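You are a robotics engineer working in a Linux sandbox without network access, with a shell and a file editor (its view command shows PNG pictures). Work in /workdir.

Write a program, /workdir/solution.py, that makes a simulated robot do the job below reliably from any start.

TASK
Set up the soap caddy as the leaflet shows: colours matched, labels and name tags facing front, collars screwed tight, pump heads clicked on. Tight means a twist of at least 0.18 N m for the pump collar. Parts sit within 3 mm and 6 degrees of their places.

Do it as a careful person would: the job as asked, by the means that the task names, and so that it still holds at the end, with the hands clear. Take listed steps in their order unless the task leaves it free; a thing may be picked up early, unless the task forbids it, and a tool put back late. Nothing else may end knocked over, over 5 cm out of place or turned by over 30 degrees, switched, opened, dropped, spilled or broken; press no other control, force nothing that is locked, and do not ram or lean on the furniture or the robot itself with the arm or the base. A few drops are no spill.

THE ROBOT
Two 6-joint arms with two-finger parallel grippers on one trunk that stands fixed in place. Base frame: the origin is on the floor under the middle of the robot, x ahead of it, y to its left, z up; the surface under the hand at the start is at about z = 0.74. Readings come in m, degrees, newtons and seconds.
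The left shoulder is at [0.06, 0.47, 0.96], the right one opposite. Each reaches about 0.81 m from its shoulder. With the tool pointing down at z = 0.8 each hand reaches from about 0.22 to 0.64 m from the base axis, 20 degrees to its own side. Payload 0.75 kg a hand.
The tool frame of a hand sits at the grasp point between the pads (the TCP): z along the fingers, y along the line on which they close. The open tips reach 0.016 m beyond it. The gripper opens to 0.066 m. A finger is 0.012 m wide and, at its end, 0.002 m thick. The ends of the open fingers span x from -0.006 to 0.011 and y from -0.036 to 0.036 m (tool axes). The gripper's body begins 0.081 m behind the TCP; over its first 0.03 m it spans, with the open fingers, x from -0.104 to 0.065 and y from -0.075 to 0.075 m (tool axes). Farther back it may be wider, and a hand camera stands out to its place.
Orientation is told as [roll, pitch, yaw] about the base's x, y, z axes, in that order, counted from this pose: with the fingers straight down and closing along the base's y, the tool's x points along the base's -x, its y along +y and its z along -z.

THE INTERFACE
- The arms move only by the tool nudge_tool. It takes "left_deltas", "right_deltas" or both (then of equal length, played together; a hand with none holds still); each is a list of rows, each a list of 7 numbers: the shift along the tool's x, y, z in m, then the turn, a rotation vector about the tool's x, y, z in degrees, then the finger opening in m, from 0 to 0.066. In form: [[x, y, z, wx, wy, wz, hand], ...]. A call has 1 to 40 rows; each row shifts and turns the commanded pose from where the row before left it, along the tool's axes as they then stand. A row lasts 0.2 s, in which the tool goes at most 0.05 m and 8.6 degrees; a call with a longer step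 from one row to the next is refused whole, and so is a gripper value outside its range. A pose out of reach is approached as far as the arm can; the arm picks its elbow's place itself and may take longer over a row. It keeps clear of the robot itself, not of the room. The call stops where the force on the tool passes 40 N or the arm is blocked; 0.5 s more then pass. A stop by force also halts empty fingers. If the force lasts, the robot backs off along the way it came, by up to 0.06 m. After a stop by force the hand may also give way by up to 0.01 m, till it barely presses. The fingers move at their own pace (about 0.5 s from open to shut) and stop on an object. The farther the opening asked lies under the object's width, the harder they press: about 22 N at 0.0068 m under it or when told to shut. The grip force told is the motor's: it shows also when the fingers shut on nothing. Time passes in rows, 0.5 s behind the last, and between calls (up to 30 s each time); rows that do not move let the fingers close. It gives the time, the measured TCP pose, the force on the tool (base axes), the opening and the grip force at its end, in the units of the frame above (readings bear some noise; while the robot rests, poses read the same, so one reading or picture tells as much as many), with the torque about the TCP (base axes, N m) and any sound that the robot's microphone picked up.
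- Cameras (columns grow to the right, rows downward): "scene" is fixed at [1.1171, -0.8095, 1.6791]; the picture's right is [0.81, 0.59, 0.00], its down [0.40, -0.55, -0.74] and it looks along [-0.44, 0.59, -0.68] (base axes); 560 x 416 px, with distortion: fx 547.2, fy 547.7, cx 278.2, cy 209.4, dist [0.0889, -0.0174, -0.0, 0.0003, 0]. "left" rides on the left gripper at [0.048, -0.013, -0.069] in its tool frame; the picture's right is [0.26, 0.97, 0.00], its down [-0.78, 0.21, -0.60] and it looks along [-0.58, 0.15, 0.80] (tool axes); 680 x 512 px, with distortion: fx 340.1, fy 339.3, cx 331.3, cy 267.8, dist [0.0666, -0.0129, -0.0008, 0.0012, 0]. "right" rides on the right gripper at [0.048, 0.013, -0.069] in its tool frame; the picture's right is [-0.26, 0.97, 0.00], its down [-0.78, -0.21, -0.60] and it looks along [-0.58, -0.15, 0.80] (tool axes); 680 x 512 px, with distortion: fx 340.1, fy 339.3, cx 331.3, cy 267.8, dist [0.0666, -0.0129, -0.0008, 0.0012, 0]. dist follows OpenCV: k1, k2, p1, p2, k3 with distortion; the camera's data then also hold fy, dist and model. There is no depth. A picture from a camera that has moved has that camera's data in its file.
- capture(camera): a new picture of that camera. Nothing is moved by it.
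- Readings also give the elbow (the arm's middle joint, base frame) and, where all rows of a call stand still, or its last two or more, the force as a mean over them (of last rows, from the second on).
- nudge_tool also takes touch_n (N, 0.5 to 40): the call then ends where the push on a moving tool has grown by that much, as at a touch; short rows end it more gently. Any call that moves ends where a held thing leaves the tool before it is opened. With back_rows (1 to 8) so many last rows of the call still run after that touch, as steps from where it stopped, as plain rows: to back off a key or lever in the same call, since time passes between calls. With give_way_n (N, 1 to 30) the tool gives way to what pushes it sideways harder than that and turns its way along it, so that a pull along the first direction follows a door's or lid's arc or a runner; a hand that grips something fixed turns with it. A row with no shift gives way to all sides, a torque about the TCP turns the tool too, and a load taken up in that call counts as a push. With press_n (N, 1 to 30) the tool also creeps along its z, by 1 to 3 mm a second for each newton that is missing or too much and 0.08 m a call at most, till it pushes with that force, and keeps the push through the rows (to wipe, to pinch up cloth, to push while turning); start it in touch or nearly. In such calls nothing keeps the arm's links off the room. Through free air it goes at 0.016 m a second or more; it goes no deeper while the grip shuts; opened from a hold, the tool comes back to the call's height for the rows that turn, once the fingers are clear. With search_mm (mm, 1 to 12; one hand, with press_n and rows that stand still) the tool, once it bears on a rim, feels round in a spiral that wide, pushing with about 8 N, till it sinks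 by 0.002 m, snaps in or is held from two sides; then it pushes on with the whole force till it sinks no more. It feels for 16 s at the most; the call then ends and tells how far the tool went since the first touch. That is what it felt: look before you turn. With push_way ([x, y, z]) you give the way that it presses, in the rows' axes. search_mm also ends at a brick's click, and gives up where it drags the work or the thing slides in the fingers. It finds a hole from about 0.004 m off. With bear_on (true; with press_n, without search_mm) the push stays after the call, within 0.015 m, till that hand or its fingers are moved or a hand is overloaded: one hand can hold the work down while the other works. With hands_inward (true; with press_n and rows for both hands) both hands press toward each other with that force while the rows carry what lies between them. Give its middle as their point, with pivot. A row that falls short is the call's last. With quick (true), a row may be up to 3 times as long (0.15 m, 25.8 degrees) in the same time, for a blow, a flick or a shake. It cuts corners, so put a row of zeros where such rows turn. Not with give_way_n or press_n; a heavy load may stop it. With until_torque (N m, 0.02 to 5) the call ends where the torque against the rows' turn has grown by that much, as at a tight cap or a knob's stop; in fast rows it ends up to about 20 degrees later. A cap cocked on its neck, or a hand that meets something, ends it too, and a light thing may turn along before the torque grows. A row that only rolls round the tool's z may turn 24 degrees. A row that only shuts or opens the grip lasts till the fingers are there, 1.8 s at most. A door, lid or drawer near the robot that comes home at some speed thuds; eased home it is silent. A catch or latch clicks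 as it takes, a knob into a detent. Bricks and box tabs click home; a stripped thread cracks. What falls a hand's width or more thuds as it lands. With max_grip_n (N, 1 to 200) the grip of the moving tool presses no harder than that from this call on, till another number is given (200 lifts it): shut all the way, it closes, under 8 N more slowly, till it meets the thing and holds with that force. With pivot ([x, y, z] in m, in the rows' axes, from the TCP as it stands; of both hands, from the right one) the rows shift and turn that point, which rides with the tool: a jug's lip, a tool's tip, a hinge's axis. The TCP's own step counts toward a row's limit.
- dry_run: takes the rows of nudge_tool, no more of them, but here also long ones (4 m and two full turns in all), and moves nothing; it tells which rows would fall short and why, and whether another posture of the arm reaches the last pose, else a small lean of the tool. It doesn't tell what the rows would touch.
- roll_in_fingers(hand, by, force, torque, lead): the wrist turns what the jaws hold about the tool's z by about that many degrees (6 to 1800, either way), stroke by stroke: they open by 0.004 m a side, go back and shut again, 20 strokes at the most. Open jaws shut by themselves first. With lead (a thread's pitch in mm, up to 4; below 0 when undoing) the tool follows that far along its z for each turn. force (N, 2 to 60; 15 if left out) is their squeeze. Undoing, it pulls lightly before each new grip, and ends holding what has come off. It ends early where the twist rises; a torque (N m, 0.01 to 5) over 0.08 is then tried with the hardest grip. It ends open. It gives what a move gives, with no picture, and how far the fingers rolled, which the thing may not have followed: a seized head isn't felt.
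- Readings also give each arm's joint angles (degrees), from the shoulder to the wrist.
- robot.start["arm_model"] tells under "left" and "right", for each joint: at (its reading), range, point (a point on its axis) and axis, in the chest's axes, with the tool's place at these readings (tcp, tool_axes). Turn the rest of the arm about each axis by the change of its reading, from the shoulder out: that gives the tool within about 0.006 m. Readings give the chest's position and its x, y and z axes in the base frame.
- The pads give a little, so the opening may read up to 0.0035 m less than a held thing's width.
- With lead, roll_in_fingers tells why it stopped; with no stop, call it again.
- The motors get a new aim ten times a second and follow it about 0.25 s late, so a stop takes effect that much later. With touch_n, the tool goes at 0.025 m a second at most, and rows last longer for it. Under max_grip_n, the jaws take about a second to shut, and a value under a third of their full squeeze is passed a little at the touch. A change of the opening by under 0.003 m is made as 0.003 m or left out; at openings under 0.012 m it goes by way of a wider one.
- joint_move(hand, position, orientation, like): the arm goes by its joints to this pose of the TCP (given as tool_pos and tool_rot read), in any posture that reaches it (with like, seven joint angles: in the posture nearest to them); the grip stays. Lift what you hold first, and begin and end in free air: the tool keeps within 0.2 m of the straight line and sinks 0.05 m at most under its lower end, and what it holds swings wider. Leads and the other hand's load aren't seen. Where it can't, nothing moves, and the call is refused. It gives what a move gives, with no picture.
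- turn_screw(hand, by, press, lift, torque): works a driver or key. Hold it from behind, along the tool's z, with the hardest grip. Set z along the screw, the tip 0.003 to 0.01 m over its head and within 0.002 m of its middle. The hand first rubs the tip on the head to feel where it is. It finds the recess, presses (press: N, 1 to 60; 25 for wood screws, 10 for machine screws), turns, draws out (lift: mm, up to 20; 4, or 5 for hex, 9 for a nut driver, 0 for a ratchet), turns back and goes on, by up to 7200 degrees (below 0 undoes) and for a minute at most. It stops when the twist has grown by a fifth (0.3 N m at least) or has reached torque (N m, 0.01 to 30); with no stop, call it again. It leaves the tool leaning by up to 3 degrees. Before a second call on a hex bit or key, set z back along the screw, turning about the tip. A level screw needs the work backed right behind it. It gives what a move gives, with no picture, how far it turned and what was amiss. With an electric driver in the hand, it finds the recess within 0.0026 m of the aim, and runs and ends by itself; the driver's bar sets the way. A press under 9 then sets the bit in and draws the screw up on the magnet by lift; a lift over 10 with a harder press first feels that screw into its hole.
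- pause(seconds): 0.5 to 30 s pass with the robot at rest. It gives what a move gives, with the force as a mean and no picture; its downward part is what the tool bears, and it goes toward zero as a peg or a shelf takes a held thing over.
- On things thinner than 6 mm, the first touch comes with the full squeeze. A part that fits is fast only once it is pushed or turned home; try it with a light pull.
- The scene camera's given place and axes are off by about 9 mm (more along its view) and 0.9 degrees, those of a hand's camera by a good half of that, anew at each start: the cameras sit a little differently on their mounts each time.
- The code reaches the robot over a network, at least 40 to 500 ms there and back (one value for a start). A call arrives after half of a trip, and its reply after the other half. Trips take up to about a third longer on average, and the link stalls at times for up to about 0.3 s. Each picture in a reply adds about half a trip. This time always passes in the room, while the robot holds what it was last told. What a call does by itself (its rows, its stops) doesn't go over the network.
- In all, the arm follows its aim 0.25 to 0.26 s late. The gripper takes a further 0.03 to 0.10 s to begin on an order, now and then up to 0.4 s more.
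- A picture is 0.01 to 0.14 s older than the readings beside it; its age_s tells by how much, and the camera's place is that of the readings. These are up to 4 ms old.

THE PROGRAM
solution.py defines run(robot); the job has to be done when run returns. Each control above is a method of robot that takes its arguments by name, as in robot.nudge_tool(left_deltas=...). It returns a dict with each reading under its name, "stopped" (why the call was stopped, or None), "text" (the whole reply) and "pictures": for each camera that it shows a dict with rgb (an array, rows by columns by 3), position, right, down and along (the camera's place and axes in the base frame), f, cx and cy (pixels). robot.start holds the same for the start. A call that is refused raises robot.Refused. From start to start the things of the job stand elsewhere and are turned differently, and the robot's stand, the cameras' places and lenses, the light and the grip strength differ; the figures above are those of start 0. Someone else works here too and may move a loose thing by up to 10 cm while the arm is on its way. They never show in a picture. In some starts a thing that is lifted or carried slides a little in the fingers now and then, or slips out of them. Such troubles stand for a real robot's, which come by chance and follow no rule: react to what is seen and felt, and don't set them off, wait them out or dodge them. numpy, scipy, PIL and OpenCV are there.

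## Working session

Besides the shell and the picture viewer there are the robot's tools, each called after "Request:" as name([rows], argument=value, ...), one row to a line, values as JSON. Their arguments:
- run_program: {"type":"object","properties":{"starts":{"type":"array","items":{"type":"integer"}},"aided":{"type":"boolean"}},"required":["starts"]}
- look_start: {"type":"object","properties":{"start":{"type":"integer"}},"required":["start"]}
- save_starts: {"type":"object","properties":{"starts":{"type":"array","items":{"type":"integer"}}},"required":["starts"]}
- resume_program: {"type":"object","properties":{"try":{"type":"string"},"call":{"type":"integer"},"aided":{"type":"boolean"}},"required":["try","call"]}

Start 0 reads:
time: 0.0
left_tool_pos: [0.3279, 0.131, 1.0339]
left_tool_rot: [0.7, 0.5, -0.2]
left_ft_force: [0.5, 0.9, -0.4]
left_moment: [0.05, -0.01, 0.01]
left_gripper_width: 0.0659
left_finger_force: 0.0
left_joint angles: [51.7, 15.0, 0.0, 75.2, 0.0, 90.7, 51.5]
left_elbow: [0.144, 0.3639, 1.2342]
right_tool_pos: [0.3466, -0.2334, 1.0745]
right_tool_rot: [-0.6, 0.5, 0.1]
right_ft_force: [0.4, 0.3, -1.0]
right_moment: [0.0, 0.01, -0.02]
right_gripper_width: 0.0659
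right_finger_force: 0.0
right_joint angles: [39.6, 2.9, 0.0, 83.7, -0.1, 94.2, 39.4]
right_elbow: [0.1181, -0.4219, 1.2568]
chest position: [-0.0, -0.0001, 0.9601]
chest axes: [[1.0, -0.0002, 0.0], [0.0002, 1.0, 0.0], [0.0, 0.0, 1.0]]
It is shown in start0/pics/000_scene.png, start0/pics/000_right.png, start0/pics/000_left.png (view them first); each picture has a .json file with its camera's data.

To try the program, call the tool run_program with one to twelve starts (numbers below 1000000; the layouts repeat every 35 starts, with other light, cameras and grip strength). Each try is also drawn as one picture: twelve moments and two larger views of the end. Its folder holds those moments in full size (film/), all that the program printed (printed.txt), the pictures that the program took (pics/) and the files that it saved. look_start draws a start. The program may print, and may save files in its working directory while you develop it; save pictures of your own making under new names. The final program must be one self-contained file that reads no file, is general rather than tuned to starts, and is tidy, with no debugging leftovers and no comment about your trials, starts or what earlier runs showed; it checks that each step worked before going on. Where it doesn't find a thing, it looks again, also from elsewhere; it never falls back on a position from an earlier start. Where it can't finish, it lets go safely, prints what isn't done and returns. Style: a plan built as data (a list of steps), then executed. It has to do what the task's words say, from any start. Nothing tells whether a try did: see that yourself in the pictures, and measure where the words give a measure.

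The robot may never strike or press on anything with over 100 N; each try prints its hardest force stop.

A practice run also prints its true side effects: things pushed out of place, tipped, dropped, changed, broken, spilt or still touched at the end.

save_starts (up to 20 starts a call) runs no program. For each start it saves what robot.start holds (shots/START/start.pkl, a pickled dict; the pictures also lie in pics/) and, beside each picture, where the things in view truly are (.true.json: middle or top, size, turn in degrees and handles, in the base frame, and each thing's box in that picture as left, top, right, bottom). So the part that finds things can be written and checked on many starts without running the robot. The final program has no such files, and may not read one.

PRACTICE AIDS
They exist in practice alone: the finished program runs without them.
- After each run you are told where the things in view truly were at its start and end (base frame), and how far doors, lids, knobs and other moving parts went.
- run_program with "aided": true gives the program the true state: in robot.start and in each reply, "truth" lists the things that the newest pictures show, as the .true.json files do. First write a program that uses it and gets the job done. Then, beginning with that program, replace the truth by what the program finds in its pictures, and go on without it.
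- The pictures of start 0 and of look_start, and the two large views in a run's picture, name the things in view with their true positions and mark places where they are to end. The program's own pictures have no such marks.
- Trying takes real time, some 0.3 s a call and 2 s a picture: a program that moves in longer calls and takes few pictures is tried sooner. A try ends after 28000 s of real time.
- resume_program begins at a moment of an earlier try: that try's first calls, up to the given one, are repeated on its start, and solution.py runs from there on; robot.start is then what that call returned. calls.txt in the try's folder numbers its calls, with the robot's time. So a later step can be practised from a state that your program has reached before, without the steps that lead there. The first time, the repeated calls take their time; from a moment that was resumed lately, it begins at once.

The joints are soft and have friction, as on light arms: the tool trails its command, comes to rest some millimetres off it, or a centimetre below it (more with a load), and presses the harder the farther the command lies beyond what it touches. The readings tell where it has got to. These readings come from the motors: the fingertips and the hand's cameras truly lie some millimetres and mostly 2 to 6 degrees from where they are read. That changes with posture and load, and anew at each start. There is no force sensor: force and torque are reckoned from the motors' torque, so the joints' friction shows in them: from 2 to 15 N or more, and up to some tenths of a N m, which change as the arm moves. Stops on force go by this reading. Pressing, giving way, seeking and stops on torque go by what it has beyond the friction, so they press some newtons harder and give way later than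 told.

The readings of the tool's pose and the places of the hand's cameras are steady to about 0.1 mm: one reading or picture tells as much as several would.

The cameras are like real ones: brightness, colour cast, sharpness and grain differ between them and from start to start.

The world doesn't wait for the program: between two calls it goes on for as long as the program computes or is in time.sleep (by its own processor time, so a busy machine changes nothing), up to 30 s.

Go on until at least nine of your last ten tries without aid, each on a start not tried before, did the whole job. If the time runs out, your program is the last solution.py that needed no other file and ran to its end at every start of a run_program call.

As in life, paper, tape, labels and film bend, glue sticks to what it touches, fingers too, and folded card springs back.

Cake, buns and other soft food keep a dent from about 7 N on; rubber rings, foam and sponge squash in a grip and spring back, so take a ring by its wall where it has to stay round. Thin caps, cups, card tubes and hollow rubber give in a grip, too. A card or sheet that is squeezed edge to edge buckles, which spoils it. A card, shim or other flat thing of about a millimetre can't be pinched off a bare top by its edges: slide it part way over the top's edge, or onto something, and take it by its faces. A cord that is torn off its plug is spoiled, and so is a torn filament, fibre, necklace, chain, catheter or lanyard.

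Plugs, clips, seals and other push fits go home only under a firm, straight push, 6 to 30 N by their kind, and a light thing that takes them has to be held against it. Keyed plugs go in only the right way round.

```bash
cd /workdir; ls -laR . | head -50; cat start0/pics/*.json; nproc; free -g; python3 -c "import cv2, scipy, numpy, PIL; print(cv2.__version__, scipy.__version__, numpy.__version__)"; pip list 2>/dev/null
```

```text
.:
total 16
drwxr-xr-x  4 agent agent 4096 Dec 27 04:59 .
drwxr-xr-x 22 root  root  4096 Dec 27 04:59 ..
drwxr-xr-x  2 agent agent 4096 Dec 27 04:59 pics
drwxr-xr-x  3 agent agent 4096 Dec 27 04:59 start0

./pics:
total 8
drwxr-xr-x 2 agent agent 4096 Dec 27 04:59 .
drwxr-xr-x 4 agent agent 4096 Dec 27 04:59 ..

./start0:
total 12
drwxr-xr-x 3 agent agent 4096 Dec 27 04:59 .
drwxr-xr-x 4 agent agent 4096 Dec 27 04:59 ..
drwxr-xr-x 2 agent agent 4096 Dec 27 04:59 pics

./start0/pics:
total 1364
drwxr-xr-x 2 agent agent   4096 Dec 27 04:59 .
drwxr-xr-x 3 agent agent   4096 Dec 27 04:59 ..
-rw-r--r-- 1 agent agent    277 Jan  1  1970 000_left.json
-rw-r--r-- 1 agent agent 457961 Jan  1  1970 000_left.png
-rw-r--r-- 1 agent agent    277 Jan  1  1970 000_right.json
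-rw-r--r-- 1 agent agent 509058 Jan  1  1970 000_right.png
-rw-r--r-- 1 agent agent    270 Jan  1  1970 000_scene.json
-rw-r--r-- 1 agent agent 402478 Jan  1  1970 000_scene.png
{"position": [0.2809, 0.1173, 1.1046], "right": [-0.2525, 0.9675, 0.0143], "down": [0.7811, 0.1951, 0.5932], "along": [0.5711, 0.1609, -0.8049], "f": 340.1, "cx": 331.3, "cy": 267.8, "fy": 339.3, "dist": [0.0666, -0.0129, -0.0008, 0.0012, 0], "model": "radial", "age_s": 0.036}{"position": [0.2986, -0.2206, 1.1445], "right": [0.2553, 0.9668, -0.0116], "down": [0.781, -0.1991, 0.5919], "along": [0.57, -0.1603, -0.8059], "f": 340.1, "cx": 331.3, "cy": 267.8, "fy": 339.3, "dist": [0.0666, -0.0129, -0.0008, 0.0012, 0], "model": "radial", "age_s": 0.044}{"position": [1.1171, -0.8095, 1.6791], "right": [0.8064, 0.5914, 0.0], "down": [0.4, -0.5454, -0.7366], "along": [-0.4356, 0.594, -0.6763], "f": 547.2, "cx": 278.2, "cy": 209.4, "fy": 547.7, "dist": [0.0889, -0.0174, -0.0, 0.0003, 0], "model": "radial", "age_s": 0.044}2
               total        used        free      shared  buff/cache   available
Mem:               3           0           3           0           0           3
Swap:              0           0           0
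4.12.0 1.16.1 2.3.5
```

View /workdir/start0/pics/000_scene.png

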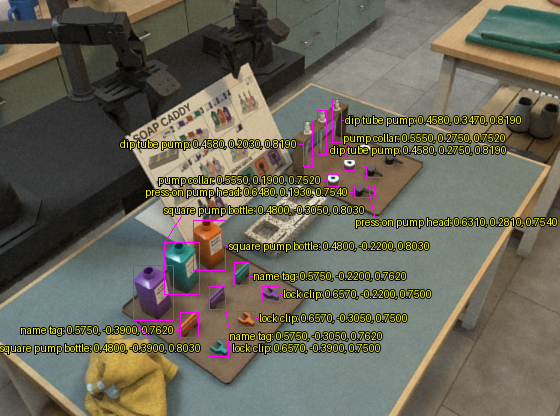

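View /workdir/start0/pics/000_right.png

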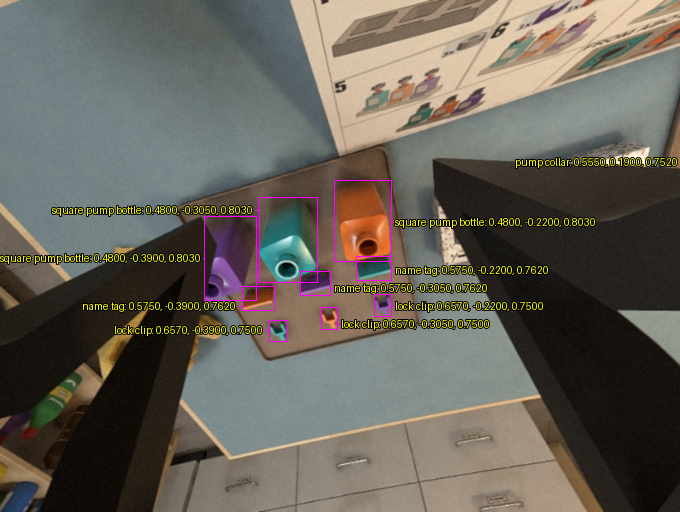

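View /workdir/start0/pics/000_left.png

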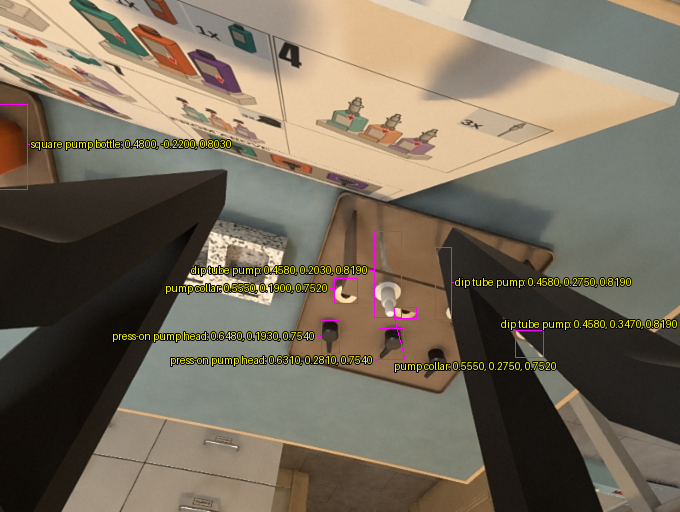

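Request:
save_starts(starts=[0,1,2,3,4,5,6,7,8,9,10,11,12,13,14,15,16,17,18,19])

```text
shots/0: start.pkl, pics/000_scene.true.json, pics/000_right.true.json, pics/000_left.true.json
shots/1: start.pkl, pics/000_scene.true.json, pics/000_right.true.json, pics/000_left.true.json
shots/2: start.pkl, pics/000_scene.true.json, pics/000_right.true.json, pics/000_left.true.json
shots/3: start.pkl, pics/000_scene.true.json, pics/000_right.true.json, pics/000_left.true.json
shots/4: start.pkl, pics/000_scene.true.json, pics/000_right.true.json, pics/000_left.true.json
shots/5: start.pkl, pics/000_scene.true.json, pics/000_right.true.json, pics/000_left.true.json
shots/6: start.pkl, pics/000_scene.true.json, pics/000_right.true.json, pics/000_left.true.json
shots/7: start.pkl, pics/000_scene.true.json, pics/000_right.true.json, pics/000_left.true.json
shots/8: start.pkl, pics/000_scene.true.json, pics/000_right.true.json, pics/000_left.true.json
shots/9: start.pkl, pics/000_scene.true.json, pics/000_right.true.json, pics/000_left.true.json
shots/10: start.pkl, pics/000_scene.true.json, pics/000_right.true.json, pics/000_left.true.json
shots/11: start.pkl, pics/000_scene.true.json, pics/000_right.true.json, pics/000_left.true.json
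shots/12: start.pkl, pics/000_scene.true.json, pics/000_right.true.json, pics/000_left.true.json
shots/13: start.pkl, pics/000_scene.true.json, pics/000_right.true.json, pics/000_left.true.json
shots/14: start.pkl, pics/000_scene.true.json, pics/000_right.true.json, pics/000_left.true.json
shots/15: start.pkl, pics/000_scene.true.json, pics/000_right.true.json, pics/000_left.true.json
shots/16: start.pkl, pics/000_scene.true.json, pics/000_right.true.json, pics/000_left.true.json
shots/17: start.pkl, pics/000_scene.true.json, pics/000_right.true.json, pics/000_left.true.json
shots/18: start.pkl, pics/000_scene.true.json, pics/000_right.true.json, pics/000_left.true.json
shots/19: start.pkl, pics/000_scene.true.json, pics/000_right.true.json, pics/000_left.true.json
```

Request:
look_start(start=1)

```text
time: 0.0
left_tool_pos: [0.4542, 0.3447, 1.0145]
left_tool_rot: [0.3, 0.7, -0.2]
left_ft_force: [0.3, -0.6, 0.1]
left_moment: [0.01, -0.01, 0.02]
left_gripper_width: 0.0659
left_finger_force: 0.1
left_joint angles: [17.7, 11.4, 0.0, 83.9, -0.1, 85.5, 17.4]
left_elbow: [0.172, 0.4339, 1.242]
right_tool_pos: [0.3477, -0.0574, 1.0203]
right_tool_rot: [-0.7, 0.6, 0.3]
right_ft_force: [-0.8, 0.0, -0.4]
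right_moment: [-0.02, 0.04, -0.02]
right_gripper_width: 0.0659
right_finger_force: 0.0
right_joint angles: [55.1, 31.7, 0.0, 51.3, 0.2, 97.9, 54.7]
right_elbow: [0.1789, -0.2988, 1.1841]
chest position: [-0.0, -0.0001, 0.9601]
chest axes: [[1.0, 0.0, 0.0], [0.0, 1.0, 0.0], [0.0, 0.0, 1.0]]
pictures: runs/002_start1/pics/000_scene.png, runs/002_start1/pics/000_right.png, runs/002_start1/pics/000_left.png
```

```bash
cd /workdir; ls -R shots/0 runs; for f in shots/0/pics/*.true.json; do echo $f; python3 -m json.tool $f | tr -d ' \n' | sed 's/},/},\n/g'; echo; done; python3 -c "
import pickle
d=pickle.load(open('shots/0/start.pkl','rb'))
for k,v in d.items():
    if k=='pictures':
        for c,p in v.items(): print(c,{a:(b if a!='rgb' else b.shape) for a,b in p.items()})
    else: print(k,repr(v))
"
```

```text
runs:
002_start1

runs/002_start1:
pics

runs/002_start1/pics:
000_left.json
000_left.png
000_right.json
000_right.png
000_scene.json
000_scene.png

shots/0:
pics
start.pkl

shots/0/pics:
000_left.json
000_left.png
000_left.true.json
000_right.json
000_right.png
000_right.true.json
000_scene.json
000_scene.png
000_scene.true.json
shots/0/pics/000_left.true.json
{"time_s":0.0,"things":[{"name":"squarepumpbottle","centre":[0.48,-0.305,0.803],"size":[0.05,0.05,0.119],"yaw":98.0,"tilt":0,"foot_top_z":[0.744,0.863]},
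{"name":"nametag","centre":[0.575,-0.22,0.762],"size":[0.044,0.004,0.036],"yaw":90.0,"tilt":0,"foot_top_z":[0.744,0.78]},
{"name":"diptubepump","centre":[0.458,0.203,0.819],"size":[0.024,0.024,0.143],"yaw":90.0,"tilt":0,"foot_top_z":[0.748,0.891],"box":[374,231,401,317]},
{"name":"lockclip","centre":[0.657,-0.39,0.75],"size":[0.022,0.036,0.012],"yaw":90.0,"tilt":0,"foot_top_z":[0.744,0.756]},
{"name":"squarepumpbottle","centre":[0.48,-0.22,0.803],"size":[0.05,0.05,0.119],"yaw":84.0,"tilt":0,"foot_top_z":[0.744,0.863],"box":[-33,104,27,189]},
{"name":"nametag","centre":[0.575,-0.39,0.762],"size":[0.044,0.004,0.036],"yaw":90.0,"tilt":0,"foot_top_z":[0.744,0.78]},
{"name":"diptubepump","centre":[0.458,0.275,0.819],"size":[0.024,0.024,0.143],"yaw":90.0,"tilt":0,"foot_top_z":[0.748,0.891],"box":[435,247,451,319]},
{"name":"lockclip","centre":[0.657,-0.305,0.75],"size":[0.022,0.036,0.012],"yaw":90.0,"tilt":0,"foot_top_z":[0.744,0.756]},
{"name":"squarepumpbottle","centre":[0.48,-0.39,0.803],"size":[0.05,0.05,0.119],"yaw":94.0,"tilt":0,"foot_top_z":[0.744,0.863]},
{"name":"nametag","centre":[0.575,-0.305,0.762],"size":[0.044,0.004,0.036],"yaw":90.0,"tilt":0,"foot_top_z":[0.744,0.78]},
{"name":"diptubepump","centre":[0.458,0.347,0.819],"size":[0.024,0.024,0.143],"yaw":90.0,"tilt":0,"foot_top_z":[0.748,0.891],"box":[515,330,543,357]},
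{"name":"lockclip","centre":[0.657,-0.22,0.75],"size":[0.022,0.036,0.012],"yaw":90.0,"tilt":0,"foot_top_z":[0.744,0.756]},
{"name":"pumpcollar","centre":[0.555,0.19,0.752],"size":[0.032,0.03,0.016],"yaw":90.0,"tilt":0,"foot_top_z":[0.744,0.76],"box":[334,278,357,303]},
{"name":"press-onpumphead","centre":[0.648,0.193,0.754],"size":[0.026,0.053,0.021],"yaw":105.0,"tilt":0,"foot_top_z":[0.744,0.765],"box":[321,320,339,353]},
{"name":"pumpcollar","centre":[0.555,0.275,0.752],"size":[0.032,0.03,0.016],"yaw":90.0,"tilt":0,"foot_top_z":[0.744,0.76],"box":[394,307,416,318]},
{"name":"press-onpumphead","centre":[0.631,0.281,0.754],"size":[0.026,0.053,0.021],"yaw":82.0,"tilt":0,"foot_top_z":[0.744,0.765],"box":[379,328,403,359]}]}
shots/0/pics/000_right.true.json
{"time_s":0.0,"things":[{"name":"squarepumpbottle","centre":[0.48,-0.305,0.803],"size":[0.05,0.05,0.119],"yaw":98.0,"tilt":0,"foot_top_z":[0.744,0.863],"box":[259,197,317,282]},
{"name":"nametag","centre":[0.575,-0.22,0.762],"size":[0.044,0.004,0.036],"yaw":90.0,"tilt":0,"foot_top_z":[0.744,0.78],"box":[356,256,391,280]},
{"name":"diptubepump","centre":[0.458,0.203,0.819],"size":[0.024,0.024,0.143],"yaw":90.0,"tilt":0,"foot_top_z":[0.748,0.891]},
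{"name":"lockclip","centre":[0.657,-0.39,0.75],"size":[0.022,0.036,0.012],"yaw":90.0,"tilt":0,"foot_top_z":[0.744,0.756],"box":[269,320,287,341]},
{"name":"squarepumpbottle","centre":[0.48,-0.22,0.803],"size":[0.05,0.05,0.119],"yaw":84.0,"tilt":0,"foot_top_z":[0.744,0.863],"box":[334,180,391,261]},
{"name":"nametag","centre":[0.575,-0.39,0.762],"size":[0.044,0.004,0.036],"yaw":90.0,"tilt":0,"foot_top_z":[0.744,0.78],"box":[242,286,274,310]},
{"name":"diptubepump","centre":[0.458,0.275,0.819],"size":[0.024,0.024,0.143],"yaw":90.0,"tilt":0,"foot_top_z":[0.748,0.891]},
{"name":"lockclip","centre":[0.657,-0.305,0.75],"size":[0.022,0.036,0.012],"yaw":90.0,"tilt":0,"foot_top_z":[0.744,0.756],"box":[321,307,337,329]},
{"name":"squarepumpbottle","centre":[0.48,-0.39,0.803],"size":[0.05,0.05,0.119],"yaw":94.0,"tilt":0,"foot_top_z":[0.744,0.863],"box":[204,216,256,300]},
{"name":"nametag","centre":[0.575,-0.305,0.762],"size":[0.044,0.004,0.036],"yaw":90.0,"tilt":0,"foot_top_z":[0.744,0.78],"box":[300,271,330,295]},
{"name":"diptubepump","centre":[0.458,0.347,0.819],"size":[0.024,0.024,0.143],"yaw":90.0,"tilt":0,"foot_top_z":[0.748,0.891]},
{"name":"lockclip","centre":[0.657,-0.22,0.75],"size":[0.022,0.036,0.012],"yaw":90.0,"tilt":0,"foot_top_z":[0.744,0.756],"box":[374,294,391,316]},
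{"name":"pumpcollar","centre":[0.555,0.19,0.752],"size":[0.032,0.03,0.016],"yaw":90.0,"tilt":0,"foot_top_z":[0.744,0.76],"box":[692,154,697,169]},
{"name":"press-onpumphead","centre":[0.648,0.193,0.754],"size":[0.026,0.053,0.021],"yaw":105.0,"tilt":0,"foot_top_z":[0.744,0.765]},
{"name":"pumpcollar","centre":[0.555,0.275,0.752],"size":[0.032,0.03,0.016],"yaw":90.0,"tilt":0,"foot_top_z":[0.744,0.76]},
{"name":"press-onpumphead","centre":[0.631,0.281,0.754],"size":[0.026,0.053,0.021],"yaw":82.0,"tilt":0,"foot_top_z":[0.744,0.765]}]}
shots/0/pics/000_scene.true.json
{"time_s":0.0,"things":[{"name":"squarepumpbottle","centre":[0.48,-0.305,0.803],"size":[0.05,0.05,0.119],"yaw":98.0,"tilt":0,"foot_top_z":[0.744,0.863],"box":[164,242,199,294]},
{"name":"nametag","centre":[0.575,-0.22,0.762],"size":[0.044,0.004,0.036],"yaw":90.0,"tilt":0,"foot_top_z":[0.744,0.78],"box":[234,262,249,285]},
{"name":"diptubepump","centre":[0.458,0.203,0.819],"size":[0.024,0.024,0.143],"yaw":90.0,"tilt":0,"foot_top_z":[0.748,0.891],"box":[303,121,312,166]},
{"name":"lockclip","centre":[0.657,-0.39,0.75],"size":[0.022,0.036,0.012],"yaw":90.0,"tilt":0,"foot_top_z":[0.744,0.756],"box":[209,339,228,356]},
{"name":"squarepumpbottle","centre":[0.48,-0.22,0.803],"size":[0.05,0.05,0.119],"yaw":84.0,"tilt":0,"foot_top_z":[0.744,0.863],"box":[193,220,225,270]},
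{"name":"nametag","centre":[0.575,-0.39,0.762],"size":[0.044,0.004,0.036],"yaw":90.0,"tilt":0,"foot_top_z":[0.744,0.78],"box":[180,312,198,337]},
{"name":"diptubepump","centre":[0.458,0.275,0.819],"size":[0.024,0.024,0.143],"yaw":90.0,"tilt":0,"foot_top_z":[0.748,0.891],"box":[317,110,326,154]},
{"name":"lockclip","centre":[0.657,-0.305,0.75],"size":[0.022,0.036,0.012],"yaw":90.0,"tilt":0,"foot_top_z":[0.744,0.756],"box":[237,311,255,327]},
{"name":"squarepumpbottle","centre":[0.48,-0.39,0.803],"size":[0.05,0.05,0.119],"yaw":94.0,"tilt":0,"foot_top_z":[0.744,0.863],"box":[133,265,173,320]},
{"name":"nametag","centre":[0.575,-0.305,0.762],"size":[0.044,0.004,0.036],"yaw":90.0,"tilt":0,"foot_top_z":[0.744,0.78],"box":[209,286,225,309]},
{"name":"diptubepump","centre":[0.458,0.347,0.819],"size":[0.024,0.024,0.143],"yaw":90.0,"tilt":0,"foot_top_z":[0.748,0.891],"box":[332,99,341,142]},
{"name":"lockclip","centre":[0.657,-0.22,0.75],"size":[0.022,0.036,0.012],"yaw":90.0,"tilt":0,"foot_top_z":[0.744,0.756],"box":[262,286,279,301]},
{"name":"pumpcollar","centre":[0.555,0.19,0.752],"size":[0.032,0.03,0.016],"yaw":90.0,"tilt":0,"foot_top_z":[0.744,0.76],"box":[327,174,339,186]},
{"name":"press-onpumphead","centre":[0.648,0.193,0.754],"size":[0.026,0.053,0.021],"yaw":105.0,"tilt":0,"foot_top_z":[0.744,0.765],"box":[354,185,374,197]},
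{"name":"pumpcollar","centre":[0.555,0.275,0.752],"size":[0.032,0.03,0.016],"yaw":90.0,"tilt":0,"foot_top_z":[0.744,0.76],"box":[343,159,355,170]},
{"name":"press-onpumphead","centre":[0.631,0.281,0.754],"size":[0.026,0.053,0.021],"yaw":82.0,"tilt":0,"foot_top_z":[0.744,0.765],"box":[366,165,383,177]}]}
stopped None
text 'time: 0.0\nleft_tool_pos: [0.3279, 0.131, 1.0339]\nleft_tool_rot: [0.7, 0.5, -0.2]\nleft_ft_force: [0.5, 0.9, -0.4]\nleft_moment: [0.05, -0.01, 0.01]\nleft_gripper_width: 0.0659\nleft_finger_force: 0.0\nleft_joint angles: [51.7, 15.0, 0.0, 75.2, 0.0, 90.7, 51.5]\nleft_elbow: [0.144, 0.3639, 1.2342]\nright_tool_pos: [0.3466, -0.2334, 1.0745]\nright_tool_rot: [-0.6, 0.5, 0.1]\nright_ft_force: [0.4, 0.3, -1.0]\nright_moment: [0.0, 0.01, -0.02]\nright_gripper_width: 0.0659\nright_finger_force: 0.0\nright_joint angles: [39.6, 2.9, 0.0, 83.7, -0.1, 94.2, 39.4]\nright_elbow: [0.1181, -0.4219, 1.2568]\nchest position: [-0.0, -0.0001, 0.9601]\nchest axes: [[1.0, -0.0002, 0.0], [0.0002, 1.0, 0.0], [0.0, 0.0, 1.0]]'
time 0.0
left_tool_pos [0.3279, 0.131, 1.0339]
left_tool_rot [0.7, 0.5, -0.2]
left_ft_force [0.5, 0.9, -0.4]
left_moment [0.05, -0.01, 0.01]
left_gripper_width 0.0659
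left_finger_force 0.0
left_joint angles [51.7, 15.0, 0.0, 75.2, 0.0, 90.7, 51.5]
left_elbow [0.144, 0.3639, 1.2342]
right_tool_pos [0.3466, -0.2334, 1.0745]
right_tool_rot [-0.6, 0.5, 0.1]
right_ft_force [0.4, 0.3, -1.0]
right_moment [0.0, 0.01, -0.02]
right_gripper_width 0.0659
right_finger_force 0.0
right_joint angles [39.6, 2.9, 0.0, 83.7, -0.1, 94.2, 39.4]
right_elbow [0.1181, -0.4219, 1.2568]
chest position [-0.0, -0.0001, 0.9601]
chest axes [[1.0, -0.0002, 0.0], [0.0002, 1.0, 0.0], [0.0, 0.0, 1.0]]
scene {'position': array([ 1.1171, -0.8095,  1.6791]), 'right': array([0.8064, 0.5914, 0.    ]), 'down': array([ 0.4   , -0.5454, -0.7366]), 'along': array([-0.4356,  0.594 , -0.6763]), 'f': 547.2, 'cx': 278.2, 'cy': 209.4, 'fy': 547.7, 'dist': array([ 0.0889, -0.0174, -0.    ,  0.0003,  0.    ]), 'model': 'radial', 'age_s': 0.044, 'rgb': (416, 560, 3)}
right {'position': array([ 0.2986, -0.2206,  1.1445]), 'right': array([ 0.2553,  0.9668, -0.0116]), 'down': array([ 0.781 , -0.1991,  0.5919]), 'along': array([ 0.57  , -0.1603, -0.8059]), 'f': 340.1, 'cx': 331.3, 'cy': 267.8, 'fy': 339.3, 'dist': array([ 0.0666, -0.0129, -0.0008,  0.0012,  0.    ]), 'model': 'radial', 'age_s': 0.044, 'rgb': (512, 680, 3)}
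left {'position': array([0.2809, 0.1173, 1.1046]), 'right': array([-0.2525,  0.9675,  0.0143]), 'down': array([0.7811, 0.1951, 0.5932]), 'along': array([ 0.5711,  0.1609, -0.8049]), 'f': 340.1, 'cx': 331.3, 'cy': 267.8, 'fy': 339.3, 'dist': array([ 0.0666, -0.0129, -0.0008,  0.0012,  0.    ]), 'model': 'radial', 'age_s': 0.036, 'rgb': (512, 680, 3)}
arm_model {'left': {'at': [51.68, 15.02, 0.0, 75.15, -0.02, 90.73, 51.49], 'range': [[-175.0, 175.0], [-104.0, 70.0], [0.0, 0.0], [2.0, 178.0], [-175.0, 175.0], [-105.0, 126.0], [-175.0, 175.0]], 'point': [[0.06, 0.47, -0.048], [0.06, 0.47, 0.0], [0.06, 0.47, 0.0], [0.1439, 0.3639, 0.2743], [0.2679, 0.207, 0.2737], [0.3299, 0.1285, 0.2734], [0.3289, 0.1298, 0.1687]], 'axis': [[0.0, 0.0, -1.0], [0.7845, 0.6201, 0.0], [0.0, 0.0, 0.0], [0.7845, 0.6201, 0.0], [-0.6201, 0.7845, 0.003], [0.7845, 0.6201, 0.0004], [0.0095, -0.0126, 0.9999]], 'slides': [False, False, False, False, False, False, False], 'tcp': [0.3281, 0.131, 0.0737], 'tool_axes': [[-1.0, 0.0025, 0.0087], [0.0026, 0.9999, 0.0126], [-0.0087, 0.0126, -0.9999]]}, 'right': {'at': [39.57, 2.95, 0.0, 83.69, -0.06, 94.17, 39.42], 'range': [[-175.0, 175.0], [-104.0, 70.0], [0.0, 0.0], [2.0, 178.0], [-175.0, 175.0], [-105.0, 126.0], [-175.0, 175.0]], 'point': [[0.06, -0.47, -0.0481], [0.06, -0.47, 0.0], [0.06, -0.47, 0.0], [0.1177, -0.4223, 0.2965], [0.2716, -0.2951, 0.3083], [0.3486, -0.2315, 0.3141], [0.3475, -0.2325, 0.2094]], 'axis': [[0.0, 0.0, 1.0], [-0.6371, 0.7708, 0.0], [0.0, 0.0, 0.0], [-0.6371, 0.7708, 0.0], [0.7695, 0.636, 0.0586], [-0.637, 0.7708, -0.001], [-0.0103, -0.0097, -0.9999]], 'slides': [False, False, False, False, False, False, False], 'tcp': [0.3466, -0.2334, 0.1144], 'tool_axes': [[-1.0, -0.0018, 0.0095], [-0.0019, 1.0, -0.0097], [-0.0095, -0.0097, -0.9999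]]}}
```

View /workdir/runs/002_start1/pics/000_scene.png

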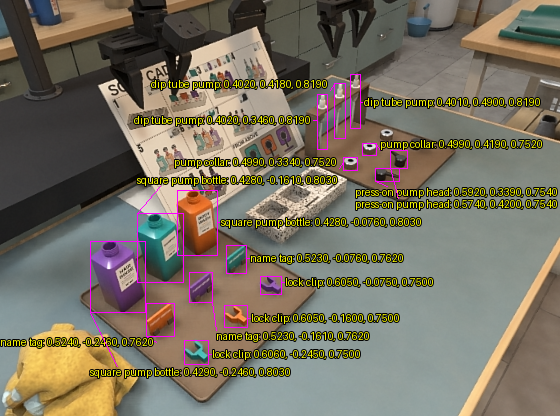

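```bash
cd /workdir; mkdir -p tmp; cat > tmp/mont.py <<'E'
import pickle,sys,cv2,numpy as np
def load(s): return pickle.load(open(f'/workdir/shots/{s}/start.pkl','rb'))
def mont(ims,cols,path):
    h=max(i.shape[0] for i in ims); w=max(i.shape[1] for i in ims)
    rows=(len(ims)+cols-1)//cols
    M=np.zeros((rows*h,cols*w,3),np.uint8)
    for k,i in enumerate(ims):
        M[(k//cols)*h:(k//cols)*h+i.shape[0],(k%cols)*w:(k%cols)*w+i.shape[1]]=i
    cv2.imwrite(path,M[...,::-1])
if __name__=='__main__':
    for a in (0,9):
        ims=[]
        for s in range(a,a+9):
            im=load(s)['scene']['rgb'].copy(); cv2.putText(im,str(s),(5,25),0,0.9,(255,255,0),2); ims.append(im)
        mont(ims,3,f'tmp/m{a}.png')
E
python3 tmp/mont.py
```

```text
Traceback (most recent call last):
  File "/workdir/tmp/mont.py", line 14, in <module>
    im=load(s)['scene']['rgb'].copy(); cv2.putText(im,str(s),(5,25),0,0.9,(255,255,0),2); ims.append(im)
       ~~~~~~~^^^^^^^^^
KeyError: 'scene'
```

View /workdir/tmp/m0.png

```text
The path /workdir/tmp/m0.png does not exist. Please provide a valid path.
```

View /workdir/tmp/m9.png

```text
The path /workdir/tmp/m9.png does not exist. Please provide a valid path.
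```

Request:
save_starts(starts=[20,21,22,23,24,25,26,27,28,29,30,31,32,33,34])

```text
shots/20: start.pkl, pics/000_scene.true.json, pics/000_right.true.json, pics/000_left.true.json
shots/21: start.pkl, pics/000_scene.true.json, pics/000_right.true.json, pics/000_left.true.json
shots/22: start.pkl, pics/000_scene.true.json, pics/000_right.true.json, pics/000_left.true.json
shots/23: start.pkl, pics/000_scene.true.json, pics/000_right.true.json, pics/000_left.true.json
shots/24: start.pkl, pics/000_scene.true.json, pics/000_right.true.json, pics/000_left.true.json
shots/25: start.pkl, pics/000_scene.true.json, pics/000_right.true.json, pics/000_left.true.json
shots/26: start.pkl, pics/000_scene.true.json, pics/000_right.true.json, pics/000_left.true.json
shots/27: start.pkl, pics/000_scene.true.json, pics/000_right.true.json, pics/000_left.true.json
shots/28: start.pkl, pics/000_scene.true.json, pics/000_right.true.json, pics/000_left.true.json
shots/29: start.pkl, pics/000_scene.true.json, pics/000_right.true.json, pics/000_left.true.json
shots/30: start.pkl, pics/000_scene.true.json, pics/000_right.true.json, pics/000_left.true.json
shots/31: start.pkl, pics/000_scene.true.json, pics/000_right.true.json, pics/000_left.true.json
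shots/32: start.pkl, pics/000_scene.true.json, pics/000_right.true.json, pics/000_left.true.json
shots/33: start.pkl, pics/000_scene.true.json, pics/000_right.true.json, pics/000_left.true.json
shots/34: start.pkl, pics/000_scene.true.json, pics/000_right.true.json, pics/000_left.true.json
```

```bash
cd /workdir; sed -i "s/load(s)\['scene'\]/load(s)['pictures']['scene']/; s/for a in (0,9):/for a in (0,9,18,26):/" tmp/mont.py; python3 tmp/mont.py
```

```text
(no output)
```

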